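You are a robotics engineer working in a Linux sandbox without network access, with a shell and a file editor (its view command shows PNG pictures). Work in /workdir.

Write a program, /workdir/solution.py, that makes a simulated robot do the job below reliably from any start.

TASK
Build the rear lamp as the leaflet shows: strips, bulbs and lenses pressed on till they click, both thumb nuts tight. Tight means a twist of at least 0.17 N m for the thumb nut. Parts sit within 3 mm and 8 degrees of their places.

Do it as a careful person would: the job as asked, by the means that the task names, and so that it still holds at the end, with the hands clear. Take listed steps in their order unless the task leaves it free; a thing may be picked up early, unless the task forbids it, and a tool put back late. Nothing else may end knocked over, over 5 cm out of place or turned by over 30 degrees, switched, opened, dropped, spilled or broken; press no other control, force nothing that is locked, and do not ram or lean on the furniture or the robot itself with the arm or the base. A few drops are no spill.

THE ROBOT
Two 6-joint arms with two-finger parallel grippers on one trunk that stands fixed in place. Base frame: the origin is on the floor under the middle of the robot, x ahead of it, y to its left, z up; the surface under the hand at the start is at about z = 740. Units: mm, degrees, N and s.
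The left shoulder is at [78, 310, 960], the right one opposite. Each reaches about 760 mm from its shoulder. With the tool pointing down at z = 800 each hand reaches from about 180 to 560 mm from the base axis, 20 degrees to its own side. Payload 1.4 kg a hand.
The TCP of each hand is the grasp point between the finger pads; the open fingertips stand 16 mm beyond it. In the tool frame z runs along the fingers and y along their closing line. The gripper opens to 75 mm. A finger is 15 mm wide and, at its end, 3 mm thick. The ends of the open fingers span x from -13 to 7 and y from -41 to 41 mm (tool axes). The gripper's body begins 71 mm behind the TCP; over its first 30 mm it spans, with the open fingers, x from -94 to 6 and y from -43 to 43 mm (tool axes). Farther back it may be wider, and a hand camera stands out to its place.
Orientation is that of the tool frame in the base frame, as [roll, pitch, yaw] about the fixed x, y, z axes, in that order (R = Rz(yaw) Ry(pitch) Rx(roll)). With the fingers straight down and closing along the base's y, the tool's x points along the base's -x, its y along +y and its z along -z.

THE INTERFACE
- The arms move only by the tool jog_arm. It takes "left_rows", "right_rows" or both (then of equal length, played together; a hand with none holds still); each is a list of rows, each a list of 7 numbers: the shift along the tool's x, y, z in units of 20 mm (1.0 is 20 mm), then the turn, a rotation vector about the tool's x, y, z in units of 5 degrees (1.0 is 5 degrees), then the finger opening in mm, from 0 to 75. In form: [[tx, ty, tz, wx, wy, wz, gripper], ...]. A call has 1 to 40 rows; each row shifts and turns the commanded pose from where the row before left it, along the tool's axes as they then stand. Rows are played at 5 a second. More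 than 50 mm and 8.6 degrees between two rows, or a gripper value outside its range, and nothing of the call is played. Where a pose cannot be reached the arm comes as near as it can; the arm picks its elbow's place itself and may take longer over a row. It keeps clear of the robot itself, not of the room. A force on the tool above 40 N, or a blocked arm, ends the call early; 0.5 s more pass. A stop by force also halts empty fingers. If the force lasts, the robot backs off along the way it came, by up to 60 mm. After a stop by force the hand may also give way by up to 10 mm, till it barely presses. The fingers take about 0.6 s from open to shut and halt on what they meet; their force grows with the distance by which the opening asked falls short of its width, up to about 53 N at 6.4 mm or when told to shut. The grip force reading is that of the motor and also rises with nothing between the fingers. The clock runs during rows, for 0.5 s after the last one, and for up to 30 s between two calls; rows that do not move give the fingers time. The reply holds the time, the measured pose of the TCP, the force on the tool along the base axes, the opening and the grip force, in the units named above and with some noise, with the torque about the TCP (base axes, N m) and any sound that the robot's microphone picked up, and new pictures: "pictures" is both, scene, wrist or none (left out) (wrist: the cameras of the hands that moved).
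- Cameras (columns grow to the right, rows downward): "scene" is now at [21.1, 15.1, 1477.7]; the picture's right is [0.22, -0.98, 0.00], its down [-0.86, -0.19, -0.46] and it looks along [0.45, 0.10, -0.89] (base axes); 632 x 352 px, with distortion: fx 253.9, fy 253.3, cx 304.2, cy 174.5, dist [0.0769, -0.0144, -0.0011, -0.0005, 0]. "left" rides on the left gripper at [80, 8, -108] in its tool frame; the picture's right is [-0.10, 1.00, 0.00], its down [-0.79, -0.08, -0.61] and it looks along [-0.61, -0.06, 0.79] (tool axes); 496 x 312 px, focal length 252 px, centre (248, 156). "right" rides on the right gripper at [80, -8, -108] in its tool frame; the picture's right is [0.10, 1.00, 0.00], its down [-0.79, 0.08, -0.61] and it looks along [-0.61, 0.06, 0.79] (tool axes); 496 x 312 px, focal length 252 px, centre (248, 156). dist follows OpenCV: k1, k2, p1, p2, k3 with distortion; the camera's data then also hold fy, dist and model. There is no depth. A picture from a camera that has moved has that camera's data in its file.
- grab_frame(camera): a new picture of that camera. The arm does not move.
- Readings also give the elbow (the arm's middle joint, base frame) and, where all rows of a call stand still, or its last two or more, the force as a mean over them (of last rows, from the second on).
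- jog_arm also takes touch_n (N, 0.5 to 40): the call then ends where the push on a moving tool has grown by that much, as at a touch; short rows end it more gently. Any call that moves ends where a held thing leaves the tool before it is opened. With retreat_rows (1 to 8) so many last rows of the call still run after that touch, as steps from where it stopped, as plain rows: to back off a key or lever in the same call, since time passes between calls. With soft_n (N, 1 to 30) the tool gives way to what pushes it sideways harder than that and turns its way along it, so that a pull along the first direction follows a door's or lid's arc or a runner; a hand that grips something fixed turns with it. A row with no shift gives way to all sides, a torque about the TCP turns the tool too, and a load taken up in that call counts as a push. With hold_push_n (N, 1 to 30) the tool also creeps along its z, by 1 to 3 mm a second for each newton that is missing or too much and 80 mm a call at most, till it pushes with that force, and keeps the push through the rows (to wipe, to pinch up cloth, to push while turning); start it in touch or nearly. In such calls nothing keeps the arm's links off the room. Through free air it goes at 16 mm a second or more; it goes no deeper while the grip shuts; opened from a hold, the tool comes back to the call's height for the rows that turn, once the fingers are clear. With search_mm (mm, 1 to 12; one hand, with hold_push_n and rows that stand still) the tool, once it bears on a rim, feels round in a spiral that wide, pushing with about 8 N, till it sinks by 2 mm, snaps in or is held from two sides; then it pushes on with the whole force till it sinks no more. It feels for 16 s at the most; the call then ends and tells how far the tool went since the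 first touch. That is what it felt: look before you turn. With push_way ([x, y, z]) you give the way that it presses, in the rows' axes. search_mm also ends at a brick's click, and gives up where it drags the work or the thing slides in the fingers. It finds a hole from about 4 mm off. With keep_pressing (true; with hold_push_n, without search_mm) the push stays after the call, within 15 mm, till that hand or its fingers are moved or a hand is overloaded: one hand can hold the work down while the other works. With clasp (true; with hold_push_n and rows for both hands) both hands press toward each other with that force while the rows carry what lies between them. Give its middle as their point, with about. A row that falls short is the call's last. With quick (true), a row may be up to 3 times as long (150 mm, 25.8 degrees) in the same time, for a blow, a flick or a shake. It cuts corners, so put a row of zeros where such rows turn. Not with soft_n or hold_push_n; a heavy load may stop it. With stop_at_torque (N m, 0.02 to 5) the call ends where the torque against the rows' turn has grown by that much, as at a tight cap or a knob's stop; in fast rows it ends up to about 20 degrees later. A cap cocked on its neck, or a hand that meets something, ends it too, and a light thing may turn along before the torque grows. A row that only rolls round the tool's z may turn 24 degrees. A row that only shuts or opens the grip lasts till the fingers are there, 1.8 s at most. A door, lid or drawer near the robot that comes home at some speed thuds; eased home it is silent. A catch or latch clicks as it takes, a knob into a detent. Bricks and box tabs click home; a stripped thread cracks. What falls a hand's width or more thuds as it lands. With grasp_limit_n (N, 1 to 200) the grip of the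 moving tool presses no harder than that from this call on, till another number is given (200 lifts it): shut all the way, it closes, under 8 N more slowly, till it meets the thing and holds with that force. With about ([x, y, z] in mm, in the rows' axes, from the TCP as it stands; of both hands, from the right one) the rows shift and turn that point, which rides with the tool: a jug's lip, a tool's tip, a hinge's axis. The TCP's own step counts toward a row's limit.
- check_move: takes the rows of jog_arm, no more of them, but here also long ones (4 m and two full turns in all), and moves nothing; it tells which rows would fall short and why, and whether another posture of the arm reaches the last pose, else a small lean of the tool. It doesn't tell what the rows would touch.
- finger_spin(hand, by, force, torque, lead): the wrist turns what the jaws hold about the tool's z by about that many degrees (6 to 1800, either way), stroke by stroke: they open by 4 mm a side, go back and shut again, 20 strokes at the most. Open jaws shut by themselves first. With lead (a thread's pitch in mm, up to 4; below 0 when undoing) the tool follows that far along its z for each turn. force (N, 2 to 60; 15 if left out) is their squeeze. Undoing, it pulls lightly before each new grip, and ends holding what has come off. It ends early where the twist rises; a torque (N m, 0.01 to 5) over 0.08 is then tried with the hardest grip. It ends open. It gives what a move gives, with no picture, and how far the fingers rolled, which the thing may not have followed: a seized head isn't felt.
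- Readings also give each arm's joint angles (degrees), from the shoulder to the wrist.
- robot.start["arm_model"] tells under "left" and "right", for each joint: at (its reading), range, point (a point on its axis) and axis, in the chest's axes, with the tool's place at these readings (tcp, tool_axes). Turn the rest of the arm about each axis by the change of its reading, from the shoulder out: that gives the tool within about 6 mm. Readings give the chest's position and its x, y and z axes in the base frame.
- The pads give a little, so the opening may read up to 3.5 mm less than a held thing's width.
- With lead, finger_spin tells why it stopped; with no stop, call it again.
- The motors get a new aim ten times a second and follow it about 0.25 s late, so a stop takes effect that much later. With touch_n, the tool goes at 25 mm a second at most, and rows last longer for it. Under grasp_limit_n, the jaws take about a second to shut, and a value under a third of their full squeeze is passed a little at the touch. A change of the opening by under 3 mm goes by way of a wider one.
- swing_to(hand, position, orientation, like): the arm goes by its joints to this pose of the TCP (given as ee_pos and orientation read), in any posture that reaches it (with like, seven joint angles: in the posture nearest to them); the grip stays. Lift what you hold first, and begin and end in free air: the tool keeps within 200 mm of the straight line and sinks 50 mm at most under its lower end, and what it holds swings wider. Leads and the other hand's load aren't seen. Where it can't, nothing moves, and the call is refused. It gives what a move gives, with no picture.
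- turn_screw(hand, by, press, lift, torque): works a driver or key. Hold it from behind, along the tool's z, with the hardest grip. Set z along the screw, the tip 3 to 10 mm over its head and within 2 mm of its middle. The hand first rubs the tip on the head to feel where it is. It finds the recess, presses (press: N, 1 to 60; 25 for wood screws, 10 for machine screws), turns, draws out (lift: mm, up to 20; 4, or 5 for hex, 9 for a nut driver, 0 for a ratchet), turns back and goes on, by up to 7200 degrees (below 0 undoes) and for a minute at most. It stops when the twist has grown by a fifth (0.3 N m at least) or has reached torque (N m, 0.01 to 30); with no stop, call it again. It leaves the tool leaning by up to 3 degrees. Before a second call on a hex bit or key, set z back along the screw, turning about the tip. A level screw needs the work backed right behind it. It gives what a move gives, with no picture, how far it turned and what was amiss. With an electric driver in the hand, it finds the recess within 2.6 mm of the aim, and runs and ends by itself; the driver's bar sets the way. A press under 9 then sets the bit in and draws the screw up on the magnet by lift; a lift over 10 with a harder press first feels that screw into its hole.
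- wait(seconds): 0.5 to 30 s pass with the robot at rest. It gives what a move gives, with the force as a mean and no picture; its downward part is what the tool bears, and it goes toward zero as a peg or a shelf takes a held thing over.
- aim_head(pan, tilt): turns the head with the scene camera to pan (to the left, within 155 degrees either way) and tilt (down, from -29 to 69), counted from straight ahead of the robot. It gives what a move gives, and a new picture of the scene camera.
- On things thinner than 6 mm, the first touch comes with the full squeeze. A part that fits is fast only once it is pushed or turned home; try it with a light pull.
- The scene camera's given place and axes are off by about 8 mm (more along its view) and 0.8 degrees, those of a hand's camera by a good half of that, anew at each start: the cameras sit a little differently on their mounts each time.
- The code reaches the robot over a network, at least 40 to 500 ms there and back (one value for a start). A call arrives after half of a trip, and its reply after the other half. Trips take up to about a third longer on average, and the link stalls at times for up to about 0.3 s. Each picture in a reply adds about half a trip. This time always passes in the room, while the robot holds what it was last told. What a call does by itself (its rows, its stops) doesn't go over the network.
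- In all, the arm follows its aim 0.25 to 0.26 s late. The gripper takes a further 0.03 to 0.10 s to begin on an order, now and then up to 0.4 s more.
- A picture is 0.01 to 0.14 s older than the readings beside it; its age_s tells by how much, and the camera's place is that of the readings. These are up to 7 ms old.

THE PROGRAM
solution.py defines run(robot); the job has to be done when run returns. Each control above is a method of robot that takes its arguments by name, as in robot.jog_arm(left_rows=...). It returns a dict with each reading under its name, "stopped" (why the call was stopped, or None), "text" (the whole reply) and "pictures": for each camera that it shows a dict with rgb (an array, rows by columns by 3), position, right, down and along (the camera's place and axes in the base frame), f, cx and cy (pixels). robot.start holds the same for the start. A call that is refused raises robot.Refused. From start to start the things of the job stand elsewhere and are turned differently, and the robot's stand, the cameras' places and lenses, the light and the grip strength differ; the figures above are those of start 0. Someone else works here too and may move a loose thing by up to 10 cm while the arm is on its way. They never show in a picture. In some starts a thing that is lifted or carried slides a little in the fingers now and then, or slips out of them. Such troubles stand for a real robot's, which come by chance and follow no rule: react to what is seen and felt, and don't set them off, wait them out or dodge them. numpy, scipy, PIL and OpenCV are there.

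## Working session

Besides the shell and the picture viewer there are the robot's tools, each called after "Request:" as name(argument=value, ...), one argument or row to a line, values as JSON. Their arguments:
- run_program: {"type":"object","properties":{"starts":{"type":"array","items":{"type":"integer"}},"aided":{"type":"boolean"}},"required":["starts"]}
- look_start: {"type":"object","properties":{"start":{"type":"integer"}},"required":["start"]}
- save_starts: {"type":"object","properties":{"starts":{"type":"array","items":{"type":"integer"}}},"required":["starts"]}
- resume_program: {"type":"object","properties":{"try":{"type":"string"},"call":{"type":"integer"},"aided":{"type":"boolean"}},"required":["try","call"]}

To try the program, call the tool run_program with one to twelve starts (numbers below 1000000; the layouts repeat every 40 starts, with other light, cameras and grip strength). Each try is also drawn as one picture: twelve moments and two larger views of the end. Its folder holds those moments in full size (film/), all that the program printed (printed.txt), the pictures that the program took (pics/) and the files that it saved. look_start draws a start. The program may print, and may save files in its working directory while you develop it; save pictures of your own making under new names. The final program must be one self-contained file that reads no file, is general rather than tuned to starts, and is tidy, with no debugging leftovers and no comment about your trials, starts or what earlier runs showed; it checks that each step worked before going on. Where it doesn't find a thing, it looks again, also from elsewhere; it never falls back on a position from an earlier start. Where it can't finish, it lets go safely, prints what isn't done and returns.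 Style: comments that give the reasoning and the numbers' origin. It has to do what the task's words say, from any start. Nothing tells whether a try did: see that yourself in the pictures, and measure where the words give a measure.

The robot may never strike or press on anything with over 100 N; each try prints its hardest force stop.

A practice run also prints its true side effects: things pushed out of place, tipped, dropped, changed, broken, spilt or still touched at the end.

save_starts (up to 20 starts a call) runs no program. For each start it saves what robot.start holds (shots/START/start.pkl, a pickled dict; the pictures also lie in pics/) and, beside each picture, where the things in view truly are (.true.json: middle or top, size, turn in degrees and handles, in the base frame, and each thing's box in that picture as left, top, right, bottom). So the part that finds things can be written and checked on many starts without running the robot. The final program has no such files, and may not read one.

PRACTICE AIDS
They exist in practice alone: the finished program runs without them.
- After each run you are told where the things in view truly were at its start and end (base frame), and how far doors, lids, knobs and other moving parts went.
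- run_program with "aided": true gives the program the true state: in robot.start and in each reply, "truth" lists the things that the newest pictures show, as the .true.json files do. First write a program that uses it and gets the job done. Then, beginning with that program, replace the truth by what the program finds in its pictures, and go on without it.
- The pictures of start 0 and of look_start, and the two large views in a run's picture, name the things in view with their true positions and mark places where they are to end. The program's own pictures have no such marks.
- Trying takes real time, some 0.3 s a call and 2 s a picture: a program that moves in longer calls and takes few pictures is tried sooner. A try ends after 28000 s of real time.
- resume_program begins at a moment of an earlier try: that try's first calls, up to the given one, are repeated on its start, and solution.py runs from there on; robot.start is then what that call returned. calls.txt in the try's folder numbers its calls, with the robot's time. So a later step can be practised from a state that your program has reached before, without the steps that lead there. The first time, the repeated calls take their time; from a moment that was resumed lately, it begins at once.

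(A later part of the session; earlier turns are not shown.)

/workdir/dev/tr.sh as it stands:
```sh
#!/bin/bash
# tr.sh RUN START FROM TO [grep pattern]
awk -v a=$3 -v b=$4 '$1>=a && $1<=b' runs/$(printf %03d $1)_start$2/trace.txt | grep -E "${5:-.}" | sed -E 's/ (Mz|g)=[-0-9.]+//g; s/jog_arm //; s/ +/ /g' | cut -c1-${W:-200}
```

Request:
run_program(
  starts=[201,202,203,207,213,217,221,222,223,227,229,233],
  aided=false,
)

```text
start 201: the program ran to its end; ended at 1514 s after 710 calls; force stops 0; side effects: none; picture: runs/043_start201/film.png
truly, at the start (base frame, mm): lamp housing middle [365.0, 285.0, 764.0], turned -89.0 degrees; reflector cup middle [165.0, 720.0, 747.0], turned -148.0 degrees; reflector cup middle [501.0, 524.0, 747.0], turned -40.0 degrees; reflector cup middle [522.0, 66.0, 747.0], turned -146.0 degrees; reflector cup middle [250.0, -109.0, 747.0], turned 108.0 degrees; bezel middle [223.0, 289.0, 744.0], turned -92.0 degrees; orange bulb middle [459.0, -112.0, 757.0], turned 8.0 degrees; orange lens middle [374.0, 563.0, 760.0], turned -136.0 degrees; red bulb middle [310.0, -73.0, 757.0], turned 99.0 degrees; red lens middle [265.0, 661.0, 760.0], turned -95.0 degrees; white bulb middle [192.0, 41.0, 757.0], turned 129.0 degrees; clear lens middle [233.0, 539.0, 760.0], turned -5.0 degrees; red bulb middle [445.0, -26.0, 757.0], turned -126.0 degrees; red lens middle [497.0, 717.0, 760.0], turned 168.0 degrees; thumb nut middle [536.0, -3.0, 747.0], turned 102.0 degrees; reflex strip middle [357.0, 744.0, 747.0], turned 145.0 degrees
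truly, at the end (base frame, mm): lamp housing middle [366.0, 285.0, 764.0], turned -89.0 degrees; reflector cup middle [385.0, 249.0, 771.0], turned 153.0 degrees; bezel middle [385.0, 285.0, 771.0], turned -89.0 degrees; orange lens middle [382.0, 397.0, 784.0], turned -162.0 degrees; red lens middle [384.0, 323.0, 784.0], turned -154.0 degrees; white bulb middle [385.0, 249.0, 781.0], turned 91.0 degrees; clear lens middle [385.0, 249.0, 784.0], turned -47.0 degrees; red lens middle [386.0, 175.0, 784.0], turned 110.0 degrees; thumb nut middle [388.0, 111.0, 783.0], turned 14.0 degrees; reflex strip middle [323.0, 385.0, 771.0], turned 91.0 degrees; thumb nut middle [381.0, 461.0, 783.0], turned 77.0 degrees; reflex strip middle [327.0, 185.0, 771.0], turned 92.0 degrees
the white lens doesn't show clearly; trying again
the fingers don't get to the bezel; trying again
The lamp is built.

start 202: the program ran to its end; ended at 2007 s after 835 calls; force stops 0; side effects: none; picture: runs/043_start202/film.png
truly, at the start (base frame, mm): lamp housing middle [450.0, 304.0, 764.0], turned -90.0 degrees; reflector cup middle [649.0, 600.0, 747.0], turned -117.0 degrees; reflector cup middle [568.0, 371.0, 747.0], turned 5.0 degrees; reflector cup middle [610.0, -44.0, 747.0], turned 175.0 degrees; reflector cup middle [500.0, 30.0, 747.0], turned -47.0 degrees; bezel middle [316.0, 278.0, 744.0], turned -94.0 degrees; orange bulb middle [257.0, 10.0, 757.0], turned 133.0 degrees; orange lens middle [434.0, 661.0, 760.0], turned 176.0 degrees; red bulb middle [333.0, 40.0, 757.0], turned 76.0 degrees; red lens middle [462.0, 570.0, 760.0], turned 123.0 degrees; white bulb middle [580.0, 13.0, 757.0], turned 63.0 degrees; clear lens middle [317.0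, 514.0, 760.0], turned -96.0 degrees; red bulb middle [588.0, 185.0, 757.0], turned -172.0 degrees; red lens middle [654.0, 707.0, 760.0], turned 117.0 degrees; thumb nut middle [574.0, 278.0, 747.0], turned -138.0 degrees; reflex strip middle [248.0, 645.0, 747.0], turned -72.0 degrees
truly, at the end (base frame, mm): lamp housing middle [451.0, 305.0, 764.0], turned -90.0 degrees; reflector cup middle [468.0, 268.0, 771.0], turned -80.0 degrees; bezel middle [469.0, 305.0, 771.0], turned -90.0 degrees; orange lens middle [470.0, 415.0, 784.0], turned 146.0 degrees; red lens middle [469.0, 341.0, 784.0], turned 136.0 degrees; white bulb middle [469.0, 267.0, 781.0], turned 90.0 degrees; clear lens middle [469.0, 267.0, 784.0], turned -136.0 degrees; red lens middle [468.0, 193.0, 784.0], turned 69.0 degrees; thumb nut middle [470.0, 479.0, 783.0], turned -160.0 degrees; reflex strip middle [411.0, 405.0, 771.0], turned -90.0 degrees; thumb nut middle [468.0, 129.0, 783.0], turned -110.0 degrees; reflex strip middle [409.0, 205.0, 771.0], turned 90.0 degrees
The lamp is built.

start 203: the program ran to its end; ended at 494 s after 244 calls; force stops 11, the hardest at 56 N; side effects: none; picture: runs/043_start203/film.png
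truly, at the start (base frame, mm): lamp housing middle [529.0, 200.0, 764.0], turned 91.0 degrees; reflector cup middle [521.0, 516.0, 747.0], turned -104.0 degrees; reflector cup middle [613.0, 484.0, 747.0], turned -121.0 degrees; reflector cup middle [418.0, -95.0, 747.0], turned -7.0 degrees; reflector cup middle [359.0, -317.0, 747.0], turned 109.0 degrees; bezel middle [315.0, 179.0, 744.0], turned -86.0 degrees; orange bulb middle [627.0, -239.0, 757.0], turned -173.0 degrees; orange lens middle [399.0, 469.0, 760.0], turned 59.0 degrees; red bulb middle [460.0, -30.0, 757.0], turned -178.0 degrees; red lens middle [401.0, 634.0, 760.0], turned 93.0 degrees; white bulb middle [397.0, 97.0, 757.0], turned 38.0 degrees; clear lens middle [412.0, 313.0, 760.0], turned 82.0 degrees; red bulb middle [417.0, 23.0, 757.0], turned 177.0 degrees; red lens middle [609.0, 598.0, 760.0], turned 48.0 degrees; thumb nut middle [517.0, -54.0, 747.0], turned 107.0 degrees; reflex strip middle [300.0, 455.0, 747.0], turned -108.0 degrees
truly, at the end (base frame, mm): lamp housing middle [550.0, 199.0, 764.0], turned 90.0 degrees; reflector cup middle [521.0, 516.0, 747.0], turned -104.0 degrees; reflector cup middle [613.0, 484.0, 747.0], turned -121.0 degrees; reflector cup middle [418.0, -95.0, 747.0], turned -7.0 degrees; reflector cup middle [359.0, -317.0, 747.0], turned 109.0 degrees; bezel middle [315.0, 179.0, 744.0], turned -86.0 degrees; orange bulb middle [627.0, -239.0, 757.0], turned -173.0 degrees; orange lens middle [399.0, 469.0, 760.0], turned 59.0 degrees; red bulb middle [460.0, -30.0, 757.0], turned -178.0 degrees; red lens middle [401.0, 634.0, 760.0], turned 93.0 degrees; white bulb middle [397.0, 97.0, 757.0], turned 38.0 degrees; clear lens middle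 [412.0, 313.0, 760.0], turned 82.0 degrees; red bulb middle [417.0, 23.0, 757.0], turned 177.0 degrees; red lens middle [609.0, 598.0, 760.0], turned 48.0 degrees; thumb nut middle [517.0, -54.0, 747.0], turned 107.0 degrees; reflex strip middle [415.0, 225.0, 747.0], turned 165.0 degrees
the left arm was stopped on its way; trying again
the strip doesn't go in; trying again
no place found to set the strip down; trying again
no place found to set the strip down; trying again
no place found to set the strip down; trying again
no place found to set the strip down; trying again
Giving up: no place found to set the strip down.
Not done: strip, cup, cup, cup, cup, orange bulb, red bulb, white bulb, red bulb, orange lens, red lens, white lens, red lens, bezel, nut, nut, a nut isn't tight, a nut isn't tight, a part has popped out.

start 207: the program ran to its end; ended at 1461 s after 715 calls; force stops 0; side effects: none; picture: runs/043_start207/film.png
truly, at the start (base frame, mm): lamp housing middle [480.0, 225.0, 764.0], turned -95.0 degrees; reflector cup middle [463.0, 492.0, 747.0], turned -97.0 degrees; reflector cup middle [610.0, 338.0, 747.0], turned 97.0 degrees; reflector cup middle [579.0, -159.0, 747.0], turned 62.0 degrees; reflector cup middle [340.0, -237.0, 747.0], turned 7.0 degrees; bezel middle [297.0, 245.0, 744.0], turned -87.0 degrees; orange bulb middle [584.0, 170.0, 757.0], turned -2.0 degrees; orange lens middle [597.0, 646.0, 760.0], turned 102.0 degrees; red bulb middle [640.0, 109.0, 757.0], turned -109.0 degrees; red lens middle [592.0, 516.0, 760.0], turned 24.0 degrees; white bulb middle [636.0, -42.0, 757.0], turned 87.0 degrees; clear lens middle [364.0, 522.0, 760.0], turned -153.0 degrees; red bulb middle [497.0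, -63.0, 763.0], turned -124.0 degrees; red lens middle [445.0, 622.0, 760.0], turned -121.0 degrees; thumb nut middle [570.0, -89.0, 747.0], turned 96.0 degrees; reflex strip middle [273.0, 515.0, 747.0], turned -90.0 degrees
truly, at the end (base frame, mm): lamp housing middle [481.0, 226.0, 764.0], turned -95.0 degrees; reflector cup middle [496.0, 187.0, 771.0], turned 131.0 degrees; bezel middle [500.0, 225.0, 771.0], turned -95.0 degrees; orange lens middle [510.0, 335.0, 784.0], turned 83.0 degrees; red lens middle [503.0, 261.0, 784.0], turned -12.0 degrees; white bulb middle [496.0, 187.0, 781.0], turned 86.0 degrees; clear lens middle [496.0, 187.0, 784.0], turned 146.0 degrees; red lens middle [489.0, 114.0, 784.0], turned 174.0 degrees; thumb nut middle [516.0, 399.0, 783.0], turned -180.0 degrees; reflex strip middle [450.0, 329.0, 771.0], turned -96.0 degrees; thumb nut middle [483.0, 50.0, 783.0], turned 152.0 degrees; reflex strip middle [431.0, 130.0, 771.0], turned 84.0 degrees
The lamp is built.

start 213: the program ran to its end; ended at 781 s after 294 calls; force stops 0; side effects: none; picture: runs/043_start213/film.png
truly, at the start (base frame, mm): lamp housing middle [488.0, 105.0, 764.0], turned 87.0 degrees; reflector cup middle [672.0, 489.0, 747.0], turned -142.0 degrees; reflector cup middle [625.0, 270.0, 747.0], turned 35.0 degrees; reflector cup middle [332.0, -323.0, 747.0], turned 57.0 degrees; reflector cup middle [413.0, -341.0, 747.0], turned 45.0 degrees; bezel middle [322.0, 130.0, 744.0], turned -98.0 degrees; orange bulb middle [351.0, -106.0, 757.0], turned 101.0 degrees; orange lens middle [627.0, 385.0, 760.0], turned 22.0 degrees; red bulb middle [612.0, -106.0, 757.0], turned 83.0 degrees; red lens middle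 [325.0, 593.0, 760.0], turned 154.0 degrees; white bulb middle [381.0, -242.0, 757.0], turned 142.0 degrees; clear lens middle [303.0, 385.0, 760.0], turned 4.0 degrees; red bulb middle [620.0, -28.0, 757.0], turned 37.0 degrees; red lens middle [427.0, 573.0, 760.0], turned -41.0 degrees; thumb nut middle [300.0, -198.0, 747.0], turned -135.0 degrees; reflex strip middle [496.0, 384.0, 747.0], turned 158.0 degrees
truly, at the end (base frame, mm): lamp housing middle [488.0, 105.0, 764.0], turned 87.0 degrees; reflector cup middle [471.0, 143.0, 771.0], turned -173.0 degrees; reflector cup middle [466.0, -6.0, 771.0], turned 2.0 degrees; reflector cup middle [474.0, 216.0, 771.0], turned 174.0 degrees; reflector cup middle [469.0, 69.0, 771.0], turned 88.0 degrees; bezel middle [322.0, 130.0, 744.0], turned -98.0 degrees; orange bulb middle [465.0, -5.0, 781.0], turned 89.0 degrees; orange lens middle [627.0, 385.0, 760.0], turned 22.0 degrees; red bulb middle [612.0, -106.0, 757.0], turned 83.0 degrees; red lens middle [325.0, 593.0, 760.0], turned 154.0 degrees; white bulb middle [394.0, 199.0, 749.0], turned 178.0 degrees; clear lens middle [303.0, 385.0, 760.0], turned 4.0 degrees; red bulb middle [468.0, 68.0, 781.0], turned 93.0 degrees; red lens middle [427.0, 573.0, 760.0], turned -41.0 degrees; thumb nut middle [300.0, -198.0, 747.0], turned -135.0 degrees; reflex strip middle [533.0, 203.0, 771.0], turned 87.0 degrees
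the white bulb isn't where it was; trying again
the white bulb isn't where it was; trying again
the fingers missed the white bulb; trying again
the white bulb isn't where it was; trying again
the white bulb isn't where it was; trying again
Giving up: the white bulb isn't where it was.
Not done: white bulb, red bulb, orange lens, red lens, white lens, red lens, bezel, nut, nut, a nut isn't tight, a nut isn't tight.

start 217: the program ran to its end; ended at 304 s after 90 calls; force stops 0; side effects: none; picture: runs/043_start217/film.png
truly, at the start (base frame, mm): lamp housing middle [381.0, 243.0, 764.0], turned -88.0 degrees; reflector cup middle [262.0, 557.0, 747.0], turned -178.0 degrees; reflector cup middle [540.0, 636.0, 747.0], turned -120.0 degrees; reflector cup middle [344.0, -229.0, 747.0], turned -16.0 degrees; reflector cup middle [267.0, -173.0, 747.0], turned 122.0 degrees; bezel middle [240.0, 250.0, 744.0], turned -90.0 degrees; orange lens middle [509.0, 488.0, 760.0], turned -110.0 degrees; red bulb middle [552.0, 211.0, 757.0], turned 142.0 degrees; red lens middle [207.0, 668.0, 760.0], turned 7.0 degrees; white bulb middle [283.0, 284.0, 757.0], turned -149.0 degrees; clear lens middle [532.0, 339.0, 760.0], turned 119.0 degrees; red bulb middle [562.0, 85.0, 757.0], turned 47.0 degrees; red lens middle [358.0, 686.0, 760.0], turned -52.0 degrees; thumb nut middle [499.0, 215.0, 747.0], turned -9.0 degrees; reflex strip middle [346.0, 555.0, 747.0], turned -45.0 degrees; thumb nut middle [212.0, 32.0, 747.0], turned -130.0 degrees
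truly, at the end (base frame, mm): lamp housing middle [380.0, 243.0, 764.0], turned -88.0 degrees; reflector cup middle [262.0, 557.0, 747.0], turned -178.0 degrees; reflector cup middle [540.0, 636.0, 747.0], turned -120.0 degrees; reflector cup middle [344.0, -229.0, 747.0], turned -16.0 degrees; reflector cup middle [267.0, -173.0, 747.0], turned 122.0 degrees; bezel middle [240.0, 250.0, 744.0], turned -90.0 degrees; orange lens middle [509.0, 488.0, 760.0], turned -110.0 degrees; red bulb middle [552.0, 211.0, 757.0], turned 142.0 degrees; red lens middle [207.0, 668.0, 760.0], turned 7.0 degrees; white bulb middle [283.0, 284.0, 757.0], turned -149.0 degrees; clear lens middle [532.0, 339.0, 760.0], turned 119.0 degrees; red bulb middle [562.0, 85.0, 757.0], turned 47.0 degrees; red lens middle [358.0, 686.0, 760.0], turned -52.0 degrees; thumb nut middle [499.0, 215.0, 747.0], turned -9.0 degrees; reflex strip middle [337.0, 342.0, 771.0], turned 91.0 degrees; thumb nut middle [212.0, 32.0, 747.0], turned -130.0 degrees
the strip doesn't show clearly; trying again
the strip isn't where it was; trying again
the strip isn't where it was; trying again
the strip isn't where it was; trying again
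the strip isn't where it was; trying again
Giving up: the strip isn't where it was.
Not done: strip, cup, cup, cup, cup, orange bulb, red bulb, white bulb, red bulb, orange lens, red lens, white lens, red lens, bezel, nut, nut, a nut isn't tight, a nut isn't tight.

start 221: the program ran to its end; ended at 1666 s after 870 calls; force stops 0; side effects: none; picture: runs/043_start221/film.png
truly, at the start (base frame, mm): lamp housing middle [420.0, 253.0, 764.0], turned -84.0 degrees; reflector cup middle [369.0, 605.0, 747.0], turned -166.0 degrees; reflector cup middle [666.0, 487.0, 747.0], turned 34.0 degrees; reflector cup middle [283.0, 6.0, 747.0], turned 149.0 degrees; reflector cup middle [335.0, -71.0, 747.0], turned -140.0 degrees; bezel middle [253.0, 264.0, 744.0], turned -90.0 degrees; orange bulb middle [214.0, -92.0, 757.0], turned -38.0 degrees; orange lens middle [555.0, 709.0, 760.0], turned -150.0 degrees; red bulb middle [533.0, 165.0, 757.0], turned 128.0 degrees; red lens middle [346.0, 508.0, 760.0], turned -10.0 degrees; white bulb middle [411.0, -138.0, 763.0], turned 117.0 degrees; clear lens middle [280.0, 601.0, 760.0], turned 75.0 degrees; red bulb middle [542.0, -178.0, 757.0], turned 126.0 degrees; red lens middle [565.0, 400.0, 760.0], turned -156.0 degrees; thumb nut middle [346.0, -171.0, 747.0], turned -89.0 degrees; reflex strip middle [439.0, 740.0, 747.0], turned -53.0 degrees
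truly, at the end (base frame, mm): lamp housing middle [421.0, 254.0, 764.0], turned -84.0 degrees; reflector cup middle [443.0, 219.0, 771.0], turned -160.0 degrees; bezel middle [439.0, 256.0, 771.0], turned -84.0 degrees; orange lens middle [427.0, 366.0, 784.0], turned 112.0 degrees; red lens middle [435.0, 292.0, 784.0], turned -46.0 degrees; white bulb middle [443.0, 219.0, 781.0], turned 97.0 degrees; clear lens middle [443.0, 219.0, 784.0], turned 4.0 degrees; red lens middle [450.0, 145.0, 784.0], turned 165.0 degrees; thumb nut middle [457.0, 82.0, 783.0], turned -82.0 degrees; reflex strip middle [370.0, 349.0, 771.0], turned -84.0 degrees; thumb nut middle [421.0, 430.0, 783.0], turned 140.0 degrees; reflex strip middle [390.0, 150.0, 771.0], turned 96.0 degrees
The lamp is built.

start 222: the program ran to its end; ended at 1732 s after 744 calls; force stops 0; side effects: none; picture: runs/043_start222/film.png
truly, at the start (base frame, mm): lamp housing middle [475.0, 131.0, 764.0], turned -91.0 degrees; reflector cup middle [646.0, 321.0, 747.0], turned -177.0 degrees; reflector cup middle [733.0, 395.0, 747.0], turned -135.0 degrees; reflector cup middle [395.0, -113.0, 747.0], turned -71.0 degrees; reflector cup middle [322.0, -296.0, 747.0], turned -51.0 degrees; bezel middle [294.0, 108.0, 744.0], turned -93.0 degrees; orange bulb middle [415.0, -401.0, 757.0], turned 137.0 degrees; orange lens middle [345.0, 567.0, 760.0], turned 19.0 degrees; red bulb middle [369.0, 133.0, 757.0], turned 57.0 degrees; red lens middle [395.0, 465.0, 760.0], turned 9.0 degrees; white bulb middle [474.0, -384.0, 757.0], turned 85.0 degrees; clear lens middle [637.0, 141.0, 760.0], turned -102.0 degrees; red bulb middle [584.0, -208.0, 757.0], turned -42.0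 degrees; red lens middle [677.0, 494.0, 760.0], turned -99.0 degrees; thumb nut middle [644.0, -233.0, 747.0], turned 87.0 degrees; reflex strip middle [338.0, 372.0, 747.0], turned -15.0 degrees
truly, at the end (base frame, mm): lamp housing middle [475.0, 131.0, 764.0], turned -91.0 degrees; reflector cup middle [493.0, 93.0, 771.0], turned 178.0 degrees; bezel middle [493.0, 131.0, 771.0], turned -91.0 degrees; orange lens middle [495.0, 241.0, 784.0], turned -44.0 degrees; red lens middle [494.0, 168.0, 784.0], turned -37.0 degrees; white bulb middle [492.0, 94.0, 781.0], turned 90.0 degrees; clear lens middle [492.0, 94.0, 784.0], turned -119.0 degrees; red lens middle [490.0, 20.0, 784.0], turned -147.0 degrees; thumb nut middle [489.0, -44.0, 783.0], turned 86.0 degrees; reflex strip middle [436.0, 232.0, 771.0], turned -92.0 degrees; thumb nut middle [497.0, 305.0, 783.0], turned 86.0 degrees; reflex strip middle [432.0, 32.0, 771.0], turned -91.0 degrees
The lamp is built.

start 223: the program ran to its end; ended at 617 s after 283 calls; force stops 0; side effects: none; picture: runs/043_start223/film.png
truly, at the start (base frame, mm): lamp housing middle [424.0, 159.0, 764.0], turned -92.0 degrees; reflector cup middle [518.0, 484.0, 747.0], turned 39.0 degrees; reflector cup middle [438.0, 566.0, 747.0], turned 128.0 degrees; reflector cup middle [598.0, -56.0, 747.0], turned -126.0 degrees; reflector cup middle [378.0, -179.0, 747.0], turned 145.0 degrees; bezel middle [300.0, 160.0, 744.0], turned -89.0 degrees; orange bulb middle [271.0, -57.0, 757.0], turned -178.0 degrees; orange lens middle [606.0, 541.0, 760.0], turned -67.0 degrees; red bulb middle [237.0, 111.0, 757.0], turned 143.0 degrees; red lens middle [581.0, 259.0, 760.0], turned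 104.0 degrees; white bulb middle [529.0, -7.0, 757.0], turned 137.0 degrees; clear lens middle [285.0, 428.0, 760.0], turned -115.0 degrees; red bulb middle [509.0, -224.0, 757.0], turned 38.0 degrees; red lens middle [339.0, 624.0, 760.0], turned -119.0 degrees; thumb nut middle [273.0, -133.0, 747.0], turned 86.0 degrees; reflex strip middle [393.0, 466.0, 747.0], turned -74.0 degrees
truly, at the end (base frame, mm): lamp housing middle [424.0, 159.0, 764.0], turned -92.0 degrees; reflector cup middle [446.0, 270.0, 771.0], turned -54.0 degrees; reflector cup middle [438.0, 48.0, 771.0], turned 52.0 degrees; reflector cup middle [443.0, 196.0, 771.0], turned -77.0 degrees; reflector cup middle [440.0, 122.0, 771.0], turned -127.0 degrees; bezel middle [300.0, 160.0, 744.0], turned -89.0 degrees; orange bulb middle [446.0, 270.0, 781.0], turned -93.0 degrees; orange lens middle [606.0, 541.0, 760.0], turned -67.0 degrees; red bulb middle [443.0, 196.0, 781.0], turned -94.0 degrees; red lens middle [581.0, 259.0, 760.0], turned 104.0 degrees; white bulb middle [513.0, -23.0, 749.0], turned 137.0 degrees; clear lens middle [285.0, 428.0, 760.0], turned -115.0 degrees; red bulb middle [509.0, -224.0, 757.0], turned 38.0 degrees; red lens middle [339.0, 624.0, 760.0], turned -119.0 degrees; thumb nut middle [273.0, -133.0, 747.0], turned 86.0 degrees; reflex strip middle [387.0, 261.0, 771.0], turned 88.0 degrees
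the white bulb isn't where it was; trying again
the white bulb isn't where it was; trying again
the white bulb isn't where it was; trying again
the white bulb isn't where it was; trying again
the white bulb isn't where it was; trying again
Giving up: the white bulb isn't where it was.
Not done: white bulb, red bulb, orange lens, red lens, white lens, red lens, bezel, nut, nut, a nut isn't tight, a nut isn't tight.

start 227: the program ran to its end; ended at 810 s after 371 calls; force stops 0; side effects: none; picture: runs/043_start227/film.png
truly, at the start (base frame, mm): lamp housing middle [385.0, 150.0, 764.0], turned -90.0 degrees; reflector cup middle [434.0, 440.0, 747.0], turned -161.0 degrees; reflector cup middle [516.0, 410.0, 747.0], turned -10.0 degrees; reflector cup middle [482.0, -110.0, 747.0], turned 162.0 degrees; reflector cup middle [292.0, -172.0, 747.0], turned -178.0 degrees; bezel middle [200.0, 154.0, 744.0], turned -87.0 degrees; orange bulb middle [282.0, -246.0, 757.0], turned 41.0 degrees; orange lens middle [309.0, 414.0, 760.0], turned 29.0 degrees; red bulb middle [286.0, 68.0, 757.0], turned 97.0 degrees; red lens middle [507.0, 283.0, 760.0], turned -95.0 degrees; white bulb middle [499.0, 25.0, 757.0], turned -31.0 degrees; clear lens middle [216.0, 435.0, 760.0], turned 32.0 degrees; red bulb middle [225.0, -290.0, 757.0], turned -143.0 degrees; red lens middle [359.0, 583.0, 760.0], turned 173.0 degrees; reflex strip middle [222.0, 587.0, 747.0], turned 149.0 degrees; thumb nut middle [578.0, -134.0, 747.0], turned -104.0 degrees
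truly, at the end (base frame, mm): lamp housing middle [386.0, 150.0, 764.0], turned -90.0 degrees; reflector cup middle [405.0, 113.0, 771.0], turned 177.0 degrees; bezel middle [200.0, 154.0, 744.0], turned -87.0 degrees; orange lens middle [404.0, 261.0, 784.0], turned -16.0 degrees; red lens middle [404.0, 187.0, 784.0], turned -99.0 degrees; white bulb middle [404.0, 113.0, 781.0], turned -92.0 degrees; clear lens middle [404.0, 113.0, 784.0], turned -43.0 degrees; red lens middle [403.0, 39.0, 784.0], turned 83.0 degrees; thumb nut middle [578.0, -292.0, 747.0], turned 166.0 degrees; reflex strip middle [345.0, 251.0, 771.0], turned -90.0 degrees; thumb nut middle [578.0, -134.0, 747.0], turned -104.0 degrees; reflex strip middle [344.0, 51.0, 771.0], turned -90.0 degrees
the left arm was stopped on its way; trying again
the left arm was stopped on its way; trying again
the left arm was stopped on its way; trying again
the left arm was stopped on its way; trying again
the left arm was stopped on its way; trying again
Giving up: the left arm was stopped on its way.
Not done: bezel, nut, nut, a nut isn't tight, a nut isn't tight.

start 229: the program ran to its end; ended at 1728 s after 848 calls; force stops 0; side effects: none; picture: runs/043_start229/film.png
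truly, at the start (base frame, mm): lamp housing middle [406.0, 139.0, 764.0], turned -89.0 degrees; reflector cup middle [529.0, 482.0, 747.0], turned -74.0 degrees; reflector cup middle [473.0, 576.0, 747.0], turned 152.0 degrees; reflector cup middle [256.0, -123.0, 747.0], turned 175.0 degrees; reflector cup middle [322.0, -197.0, 747.0], turned -96.0 degrees; bezel middle [261.0, 178.0, 744.0], turned -88.0 degrees; orange bulb middle [569.0, -103.0, 757.0], turned 5.0 degrees; orange lens middle [257.0, 422.0, 760.0], turned -119.0 degrees; red bulb middle [547.0, -13.0, 757.0], turned -90.0 degrees; red lens middle [532.0, 292.0, 760.0], turned 95.0 degrees; white bulb middle [697.0, -94.0, 757.0], turned 146.0 degrees; clear lens middle [368.0, 485.0, 760.0], turned -117.0 degrees; red bulb middle [380.0, -154.0, 757.0], turned -29.0 degrees; red lens middle [633.0, 539.0, 760.0], turned -100.0 degrees; thumb nut middle [438.0, -330.0, 747.0], turned -45.0 degrees; reflex strip middle [464.0, 397.0, 747.0], turned -178.0 degrees
truly, at the end (base frame, mm): lamp housing middle [407.0, 141.0, 764.0], turned -90.0 degrees; reflector cup middle [426.0, 103.0, 771.0], turned -64.0 degrees; bezel middle [425.0, 141.0, 771.0], turned -90.0 degrees; orange lens middle [424.0, 252.0, 784.0], turned -148.0 degrees; red lens middle [425.0, 178.0, 784.0], turned 77.0 degrees; white bulb middle [425.0, 104.0, 781.0], turned -89.0 degrees; clear lens middle [425.0, 104.0, 784.0], turned 179.0 degrees; red lens middle [426.0, 30.0, 784.0], turned -161.0 degrees; thumb nut middle [426.0, -34.0, 783.0], turned -49.0 degrees; reflex strip middle [365.0, 240.0, 771.0], turned 90.0 degrees; thumb nut middle [424.0, 316.0, 783.0], turned -169.0 degrees; reflex strip middle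 [367.0, 40.0, 771.0], turned -90.0 degrees
the strip doesn't go in; trying again
The lamp is built.

start 233: the program ran to its end; ended at 851 s after 321 calls; force stops 0; side effects: none; picture: runs/043_start233/film.png
truly, at the start (base frame, mm): lamp housing middle [431.0, 276.0, 764.0], turned -89.0 degrees; reflector cup middle [581.0, 562.0, 747.0], turned 81.0 degrees; reflector cup middle [458.0, 561.0, 747.0], turned -131.0 degrees; reflector cup middle [513.0, -16.0, 747.0], turned -104.0 degrees; reflector cup middle [356.0, -130.0, 747.0], turned -16.0 degrees; bezel middle [301.0, 284.0, 744.0], turned -88.0 degrees; orange bulb middle [220.0, 232.0, 757.0], turned -135.0 degrees; orange lens middle [571.0, 305.0, 760.0], turned -2.0 degrees; red bulb middle [573.0, 219.0, 757.0], turned -160.0 degrees; red lens middle [423.0, 666.0, 760.0], turned 51.0 degrees; white bulb middle [332.0, 216.0, 757.0], turned -140.0 degrees; clear lens middle [333.0, 524.0, 760.0], turned -94.0 degrees; red bulb middle [564.0, -88.0, 757.0], turned 5.0 degrees; red lens middle [324.0, 664.0, 760.0], turned 114.0 degrees; thumb nut middle [727.0, 54.0, 747.0], turned 175.0 degrees; reflex strip middle [260.0, 547.0, 747.0], turned -74.0 degrees
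truly, at the end (base frame, mm): lamp housing middle [431.0, 276.0, 764.0], turned -89.0 degrees; reflector cup middle [449.0, 313.0, 771.0], turned 66.0 degrees; reflector cup middle [447.0, 387.0, 771.0], turned -130.0 degrees; reflector cup middle [450.0, 240.0, 771.0], turned -73.0 degrees; reflector cup middle [449.0, 166.0, 771.0], turned -90.0 degrees; bezel middle [301.0, 284.0, 744.0], turned -88.0 degrees; orange bulb middle [281.0, -50.0, 749.0], turned -51.0 degrees; orange lens middle [571.0, 305.0, 760.0], turned -2.0 degrees; red bulb middle [573.0, 219.0, 757.0], turned -160.0 degrees; red lens middle [423.0, 666.0, 760.0], turned 51.0 degrees; white bulb middle [332.0, 216.0, 757.0], turned -140.0 degrees; clear lens middle [333.0, 524.0, 760.0], turned -94.0 degrees; red bulb middle [564.0, -88.0, 757.0], turned 5.0 degrees; red lens middle [324.0, 664.0, 760.0], turned 114.0 degrees; thumb nut middle [727.0, 54.0, 747.0], turned 175.0 degrees; reflex strip middle [389.0, 376.0, 771.0], turned -89.0 degrees
the orange bulb isn't where it was; trying again
the orange bulb isn't where it was; trying again
the orange bulb isn't where it was; trying again
the orange bulb isn't where it was; trying again
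the orange bulb isn't where it was; trying again
Giving up: the orange bulb isn't where it was.
Not done: orange bulb, red bulb, white bulb, red bulb, orange lens, red lens, white lens, red lens, bezel, nut, nut, a nut isn't tight, a nut isn't tight.
```

```bash
cd /workdir; cat dev/ev.sh; for s in 213 223 233; do echo == $s; W=170 dev/tr.sh 43 $s 0 2000 'plan|TROUBLE|CHECKPOINT.* on|thud|forget|things' | cut -c1-170 | tail -22; done
```

```text
#!/bin/bash
# ev.sh RUN START FROM TO : the events of a run on one line
awk -v a=${3:-0} -v b=${4:-9999} '$1>=a && $1<=b' runs/$(printf %03d $1)_start$2/trace.txt | grep -E "TROUBLE|plan|CHECKPOINT|heard" | sed -E 's/jog_arm.*heard:/~/; s/CHECKPOINT/CK/; s/\[[0-9]*s cpu.*//; s/stopped in.*//; s/\.[0-9]*//g; s/ +/ /g; s/ 7[34][0-9] ?\]/]/g' | awk '{printf "%s;", $0} END {print ""}' | cut -c1-${W:-1500}
== 213
 187 plan orange bulb left direct 30.0 [ 352.29 -104.31 740.51]
 207 CHECKPOINT orange bulb on [681s cpu 47 rss 130]
 207 plan red bulb right direct 40.0 [620.66 -25.32 739.71]
 229 CHECKPOINT red bulb on [748s cpu 49 rss 130]
 229 plan white bulb right direct 30.0 [ 382.93 -240.46 740.27]
 245 plan white bulb left direct 30.0 [384.96 177.42 739.99]
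 247 forget white bulb [384.69 177.34] 0.91 0.52
 247 TROUBLE the white bulb isn't where it was
 257 forget cup [402.83 210.18] 0.92 0.65
 258 plan white bulb left direct 30.0 [392.99 197.06 739.99]
 260 forget white bulb [393.06 197.05] 0.56 0.14
 260 TROUBLE the white bulb isn't where it was
 270 plan white bulb left direct 30.0 [383.02 193.82 739.98]
 275 TROUBLE the fingers missed the white bulb
 277 plan white bulb right direct 30.0 [382.72 193.76 739.79]
 279 TROUBLE the white bulb isn't where it was
 281 plan white bulb left direct 30.0 [384.01 176.83 739.74]
 283 forget white bulb [384.01 176.83] 1.0 -0.08
 283 TROUBLE the white bulb isn't where it was
 288 plan white bulb left direct 30.0 [381.31 220.38 740.01]
 290 forget white bulb [381.33 220.38] 0.71 1.43
 290 TROUBLE the white bulb isn't where it was
== 223
 204 plan orange bulb left direct 30.0 [269.16 -60.77 740.44]
 224 CHECKPOINT orange bulb on [691s cpu 59 rss 129]
 224 plan red bulb left direct 20.0 [236.25 107.04 740.62]
 244 CHECKPOINT red bulb on [746s cpu 64 rss 129]
 247 plan white bulb right direct 30.0 [499.65 -42.49 739.98]
 249 forget white bulb [499.72 -42.57] 1.0 1.07
 249 TROUBLE the white bulb isn't where it was
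 254 plan white bulb right direct 30.0 [496.46 -50.09 740. ]
 256 forget white bulb [496.47 -50.08] 1.0 0.75
 256 TROUBLE the white bulb isn't where it was
 260 plan white bulb left direct 30.0 [496.15 -52.25 740.02]
 262 forget white bulb [496.15 -52.26] 1.0 0.0
 262 TROUBLE the white bulb isn't where it was
 267 plan white bulb right direct 30.0 [496.74 -49.65 740. ]
 269 forget white bulb [496.74 -49.63] 1.0 0.76
 269 TROUBLE the white bulb isn't where it was
 273 plan white bulb right direct 30.0 [497.57 -47.9 739.97]
 275 forget white bulb [497.54 -47.92] 1.0 0.83
 275 TROUBLE the white bulb isn't where it was
 277 plan white bulb left direct 30.0 [486.21 -48.55 739.89]
 279 forget white bulb [486.21 -48.56] 0.91 0.0
 279 TROUBLE the white bulb isn't where it was
== 233
 164 plan orange bulb right relay 40.0 [220.27 229.94 740.4 ]
 181 plan orange bulb left direct 30.0 [242.27 2.1 740.19]
 183 forget orange bulb [242.27 2.1 ] 1.0 0.0
 183 TROUBLE the orange bulb isn't where it was
 193 forget white bulb [286.11 -53.2 ] 1.0 0.58
 216 forget white bulb [274.73 -63.54] 1.0 0.54
 216 plan orange bulb left direct 30.0 [295.33 -40.49 739.98]
 217 forget orange bulb [295.33 -40.49] 1.0 0.4
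 217 TROUBLE the orange bulb isn't where it was
 230 plan orange bulb left direct 30.0 [298.25 -34.67 739.99]
 231 forget orange bulb [298.25 -34.67] 1.0 0.36
 231 TROUBLE the orange bulb isn't where it was
 238 forget white bulb [280.88 -53.38] 1.0 0.27
 253 plan orange bulb left direct 30.0 [294.79 -40.33 739.98]
 254 forget orange bulb [294.79 -40.33] 1.0 0.49
 254 TROUBLE the orange bulb isn't where it was
 283 plan orange bulb left direct 30.0 [294.07 -40.76 739.99]
 285 forget orange bulb [294.07 -40.76] 1.0 0.23
 285 TROUBLE the orange bulb isn't where it was
 316 plan orange bulb left direct 30.0 [293.92 -40.26 739.99]
 317 forget orange bulb [293.92 -40.26] 1.0 0.53
 317 TROUBLE the orange bulb isn't where it was
```

```bash
cd /workdir; echo 213; W=190 dev/tr.sh 43 213 229 247 | grep -v 'obs .* \(housing\|cup\|.* lens\|nut\|bezel\|rack\|strip\)' | grep -v recognise; echo 233;  W=190 dev/tr.sh 43 233 164 183 | grep -v 'obs .* \(housing\|cup\|.* lens\|nut\|bezel\|rack\|strip\)'| grep -v recognise; echo 223; W=150 dev/tr.sh 43 223 0 247 'white bulb' | head -50
```

```text
213
 229 r 3 t=562.9 p=[464.6, 31.5, 839.2] F=[-2.3, -0.4, -0.3] o=24.8
 229 obs r red bulb n0 sh0.00 d0.0 [0. 0. 0. 0. 0. 0.]
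 229 seated [0. 0. 0. 0. 0. 0.]
 229 CHECKPOINT red bulb on [748s cpu 49 rss 130]
 229 plan white bulb right direct 30.0 [ 382.93 -240.46 740.27]
 230 r 10 t=568.6 p=[349.4, -251.2, 826.3] F=[2.0, -0.2, 0.4] o=30.8
 230 obs r white bulb n34 sh0.85 d1.2 [ 0.4 -0. 0.5 -0. -0.1 0.4]
 231 r 3 t=570.5 p=[366.2, -247.1, 795.3] F=[-1.9, -0.3, 0.9] o=30.8
 231 obs r white bulb n34 sh0.53 d1.0 [ 0.1 0.3 0. 0. -0. -0.2]
 232 r 5 t=572.9 p=[376.3, -243.1, 775.7] F=[-1.48, -0.75, 1.49] o=30.8
 232 at grip [-0.36 -0.41 -1.09 -0.07 0.02 -0.11]
 233 r 2 {'grasp_limit_n': 40} t=574.8 p=[377.4, -243.2, 775.9] F=[-0.35, -0.35, 2.14] o=16.4
 234 r 2 t=576.3 p=[378.4, -243.8, 788.3] F=[1.6, 0.3, -2.5] o=16.4
 235 r 2 t=577.7 p=[372.3, -246.8, 810.5] F=[3.4, 1.3, -1.3] o=16.4
 236 r 17 t=582.2 p=[493.6, 88.3, 815.0] F=[-1.0, -0.5, 0.8] o=16.4
 236 obs r white bulb n34 sh0.88 d1.6 [-1.4 -0.5 0.7 0.1 -0.3 -0. ]
 236 blade -60 [0.46 0.47 0.49 0.5 0.47 0.5 0.47 0.41 0.44 0.45 0.42 0.44 0.44 0.42 0.41 0.41 0.42 0.4 ] [-0.11 0.21 0.41 -0.25 -0.02 0.24]
 237 r 5 t=584.6 p=[510.6, 77.7, 814.1] F=[-4.7, -2.7, 0.2] o=16.4
 237 obs r white bulb n34 sh0.85 d1.4 [-1.9 -0.6 1.4 0.6 -1.2 -1. ]
 237 blade -50 [0.51 0.51 0.53 0.59 0.62 0.61 0.58 0.55 0.49 0.47 0.47 0.47 0.47 0.43 0.43 0.44 0.47 0.5 ] [ 0.73 1.49 -0.03 2.74 -1.53 -2.17]
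 237 obs r white bulb n78 sh0.68 d1.4 [ 0.7 1.6 -0.1 2.9 -1.4 0.1]
 238 r 10 t=590.4 p=[388.7, 176.3, 796.4] F=[-0.3, 1.3, 0.8] o=16.4
 238 obs r white bulb n34 sh0.65 d0.8 [-0.1 -0. 0.2 -0.1 0.1 0. ]
 239 r 2 t=592.1 p=[389.1, 177.1, 782.7] F=[-3.4, -4.5, 0.0] o=16.4
 240 r 5 t=594.1 p=[389.7, 176.9, 780.3] F=[0.23, 0.85, 1.26] o=16.4
 240 lower 4 [ 0.19 -0.32 3.14 -0.08 -0.01 0.01] 1.26
 241 r 5 t=596.0 p=[389.6, 177.8, 779.6] F=[1.48, 2.46, 4.39] o=16.4
 241 lower 1 [-0.1 0.63 2.41 0.11 -0.08 0.11] 4.39
 242 r 2 t=597.5 p=[389.7, 178.3, 780.0] F=[-2.3, -3.5, 0.1] o=16.4
 243 r 3 t=599.7 p=[389.8, 178.3, 780.5] F=[0.31, 0.28, -0.18] o=25.5
 244 r 3 t=601.3 p=[384.1, 169.9, 797.8] F=[3.8, 5.0, 0.3] o=25.5
 245 r 3 t=602.9 p=[378.4, 162.0, 823.6] F=[2.1, 2.6, -0.3] o=25.5
 245 obs r white bulb n34 sh0.53 d3.1 [-7.3 -0.2 0.1 -0. -0. 0.1]
 245 obs r white bulb n34 sh0.53 d1.6 [-7.2 -0.4 0.2 -0.1 -0.5 0. ]
 245 plan white bulb left direct 30.0 [384.96 177.42 739.99]
 246 r 19 t=611.0 p=[311.5, -300.4, 1192.8] F=[0.1, -1.2, 1.4] o=25.5
 247 l 16 t=615.2 p=[353.2, 152.6, 828.5] F=[-0.4, 0.8, 0.7] o=31.5
 247 forget white bulb [384.69 177.34] 0.91 0.52
 247 TROUBLE the white bulb isn't where it was
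233
 164 l 3 t=322.9 p=[446.9, 166.5, 833.5] F=[1.0, 0.1, -0.4] o=50.8
 164 seated [0. 0. 0. 0. 0. 0.]
 164 CHECKPOINT cup on [509s cpu 38 rss 132]
 164 plan orange bulb right relay 40.0 [220.27 229.94 740.4 ]
 165 l 18 t=331.7 p=[89.9, 516.1, 982.2] F=[0.7, 2.1, 0.4] o=50.8
 166 r 19 t=336.2 p=[247.0, 155.2, 914.6] F=[1.7, 4.0, 0.5] o=31.1
 166 obs r orange bulb n30 sh1.00 d1.0 [-0. 0.2 0.2 -0. 0.1 -0.4]
 167 r 5 t=338.1 p=[252.3, 197.4, 824.1] F=[1.6, 3.2, 0.0] o=31.1
 167 obs r white bulb n18 sh0.83 d1.4 [-1. 1.3 0.9 0.2 0.1 -0.7]
 167 obs r orange bulb n34 sh1.00 d1.5 [ 0.1 0.3 -0.7 0. -0.2 0.1]
 168 r 3 t=339.5 p=[235.2, 212.8, 800.7] F=[-2.9, -4.6, 0.6] o=31.1
 168 obs r white bulb n20 sh0.80 d2.7 [-1.6 0.2 0.8 -0. 0.1 0.4]
 168 obs r orange bulb n34 sh0.88 d1.9 [ 0.1 0.5 -0.7 0.1 -0.1 0.5]
 169 r 6 t=341.4 p=[223.2, 224.3, 781.1] F=[-0.57, -2.13, 0.4] o=31.1
 169 at grip [-0.36 1.13 -1.74 -0.2 -0.34 -0.03]
 170 r 2 {'grasp_limit_n': 40} t=342.9 p=[224.3, 225.4, 780.6] F=[0.24, -0.45, 0.82] o=16.8
 171 r 2 t=343.9 p=[224.0, 224.5, 791.0] F=[-0.2, -0.8, -0.3] o=16.8
 172 r 2 t=344.9 p=[229.8, 220.8, 814.0] F=[0.6, 2.6, -1.3] o=16.8
 173 r 11 t=350.2 p=[236.9, -5.6, 791.9] F=[1.0, 1.4, 0.3] o=16.8
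 173 obs r orange bulb n34 sh0.88 d1.5 [0.1 0.1 0.6 0.8 0.8 0. ]
 174 r 2 t=351.4 p=[238.6, -4.7, 781.7] F=[0.3, -1.1, 1.5] o=16.8
 175 r 6 t=353.2 p=[239.8, -5.2, 778.5] F=[-0.45, -0.26, 1.13] o=16.8
 175 lower 4 [ 0.65 1.1 5.32 0.12 0.09 -0.06] 1.13
 176 r 5 t=354.8 p=[237.9, -5.3, 776.3] F=[0.36, -0.17, 1.07] o=16.8
 176 lower 1 [-0.64 -0.35 3.15 0.12 0.09 0.04] 1.07
 177 r 5 t=356.4 p=[239.1, -4.3, 773.9] F=[-0.15, -0.23, 3.72] o=16.8
 177 lower -2 [-0.58 1.4 0.81 0.52 0.25 -0.09] 3.72
 178 r 2 t=357.4 p=[240.0, -4.8, 775.8] F=[0.5, 1.1, -1.3] o=16.8
 179 r 3 t=358.8 p=[239.9, -4.8, 775.7] F=[0.0, 0.31, -0.51] o=25.5
 180 r 3 t=360.0 p=[241.4, -18.3, 793.1] F=[0.9, 1.6, -1.8] o=25.5
 181 r 3 t=361.2 p=[240.3, -36.8, 815.4] F=[0.8, 1.2, -0.7] o=25.5
 181 obs r orange bulb n34 sh1.00 d1.7 [-0.6 1.4 1.1 -0.1 0.2 -0.3]
 181 plan orange bulb left direct 30.0 [242.27 2.1 740.19]
 182 r 12 t=367.2 p=[320.0, -294.5, 1185.6] F=[-1.1, 1.5, -3.2] o=25.5
 183 l 22 t=372.2 p=[230.3, 42.4, 820.7] F=[0.4, -0.1, 2.0] o=30.8
 183 forget orange bulb [242.27 2.1 ] 1.0 0.0
 183 TROUBLE the orange bulb isn't where it was
223
 9 obs l white bulb n34 sh0.79 d0.3 [-0.7 0.4 0.2 -0. -0. 0. ]
 9 discover white bulb [523.12 -10.49 740.03] []
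 12 obs l white bulb n27 sh0.81 d0.3 [ 0. 0. 0.2 -0. -0. 0.1]
 30 obs r white bulb n28 sh0.75 d0.3 [-0.1 0.2 0. 0. -0. -0.7]
 31 obs r white bulb n34 sh0.71 d2.4 [-0.3 -1. -0.7 0. 0.2 -0.2]
 33 obs r white bulb n34 sh0.68 d0.6 [ 0. 0.2 0.2 0. -0.1 0.2]
 33 things [('bezel', 4, [299.0, 158.0, 740.0]), ('white bulb', 4, [528.0, -9.0, 740.0]), ('red bulb', 3, [236.0, 108.0, 740.0]), ('strip', 3, [600.0,
 53 obs r white bulb n30 sh0.80 d0.3 [ 0.1 -0.1 0.2 -0. -0. -0.1]
 55 forget white bulb [528.01 -10.33] 0.76 0.43
 247 obs r white bulb n30 sh0.93 d0.2 [-0.7 -0.7 -0.1 -0. -0. 0.4]
 247 discover white bulb [499.65 -42.49 739.98] []
 247 plan white bulb right direct 30.0 [499.65 -42.49 739.98]
```

```bash
cd /workdir; cat dev/t71.py; W=170 dev/tr.sh 43 223 33 56 | grep -v 'obs .* \(housing\|cup\|.* lens\|nut\|bezel\|rack\|red bulb\|orange bulb\)' | grep -v recognise | tail -32; cd dev; python t71.py 43:233:181,183 43:223:53,54,55 43:213:238,245,247
```

```text
from off import *
import sys
# montage of wrist pictures: RUN:START:call,call...
ims=[]
for a in sys.argv[1:]:
    run,st,calls=a.split(':'); R=replies(rundir(int(run),st))
    for n in map(int,calls.split(',')):
        for k,p in R[n][2]['pictures'].items():
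            im=bgr(p['rgb'],False,.8); im=cv2.resize(im,(496,312)); cv2.putText(im,f'{st}:{n}',(5,15),0,.5,(0,255,255)); ims.append(im)
while len(ims)%3: ims.append(ims[0]*0)
cv2.imwrite('/workdir/v/a.png',np.vstack([np.hstack(ims[i:i+3]) for i in range(0,len(ims),3)]))
 42 obs l strip n73 sh0.81 d1.5 [-0. 0.2 0.1 0. -0.2 -0. ]
 42 CHECKPOINT strip over [163s cpu 16 rss 129]
 42 try 0.0 0.0 0.0
 43 l 1 t=116.5 p=[390.5, 255.9, 799.7] F=[-1.4, 0.6, 0.8] o=22.9
 44 l 6 t=118.4 p=[389.4, 256.5, 796.2] F=[-1.64, 0.21, 0.81] o=22.9
 44 lower 8.5 [-0.82 -0.34 9.43 -0.13 -0.07 -0.07] 0.81
 45 l 5 t=120.0 p=[389.7, 255.5, 792.5] F=[-1.63, 0.46, 0.76] o=22.9
 45 lower 5.5 [ 0.14 0.02 5.69 -0.03 -0.08 -0.27] 0.76
 46 l 5 t=121.6 p=[389.6, 255.8, 790.3] F=[0.05, -0.03, 0.98] o=22.9
 46 lower 2.5 [-0.1 -0.11 3.47 -0.04 -0.18 -0.16] 0.98
 47 l 5 t=123.2 p=[389.2, 255.0, 787.5] F=[0.3, -0.46, 0.17] o=22.9 heard: snap
 47 lower -0.5 [ 0.68 -0.49 0.66 -0.04 -0.17 -0.26] 0.17
 47 pressed True True 0.68
 48 l 2 t=124.2 p=[389.3, 254.9, 787.7] F=[1.4, 0.2, -0.5] o=22.9
 49 l 3 t=125.4 p=[389.3, 254.9, 787.6] F=[0.43, 0.12, -0.32] o=31.8
 50 l 2 t=126.4 p=[388.6, 255.4, 797.3] F=[0.4, -0.5, -0.6] o=31.8
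 51 l 3 t=127.6 p=[388.5, 256.3, 837.3] F=[0.6, -0.3, -0.8] o=31.8
 51 obs l strip n73 sh0.93 d1.1 [ 0.4 -0.1 0.2 0. -0. 0.1]
 51 seated [ 0.39 -0.11 0.14 0.01 -0.04 0.05]
 51 CHECKPOINT strip on [183s cpu 16 rss 129]
 51 plan strip right drag 47.0 [600.4 58.16 739.86] [570.4 6.2 739.86]
 52 l 23 t=134.1 p=[67.7, 529.8, 978.2] F=[-0.4, 1.2, -0.1] o=31.8
 53 r 14 t=137.8 p=[496.8, -36.4, 900.7] F=[7.8, 4.2, 0.5] o=75.1
 53 obs r white bulb n30 sh0.80 d0.3 [ 0.1 -0.1 0.2 -0. -0. -0.1]
 53 obs r strip n96 sh0.94 d1.0 [-0.3 -0.3 -0.2 -0. 0. -0.1]
 54 r 6 t=139.9 p=[579.5, 15.1, 805.3] F=[-4.3, -1.2, 0.1] o=75.1
 54 obs r strip n96 sh0.86 d1.4 [ 0.5 -1. 0.9 -0.1 -0.2 -0.2]
 55 r 4 t=141.6 p=[597.0, 45.8, 775.4] F=[0.2, 0.0, 0.7] o=75.1
 55 forget white bulb [528.01 -10.33] 0.76 0.43
 55 obs r strip n84 sh0.75 d4.1 [ 1.9 0.5 1.4 0. 0. -0. ]
 56 r 4 t=143.1 p=[597.5, 56.5, 763.8] F=[-4.49, -2.73, 1.08] o=75.1
 56 at grip [0.49 1.13 1.04 0.01 0.17 0.34]
```

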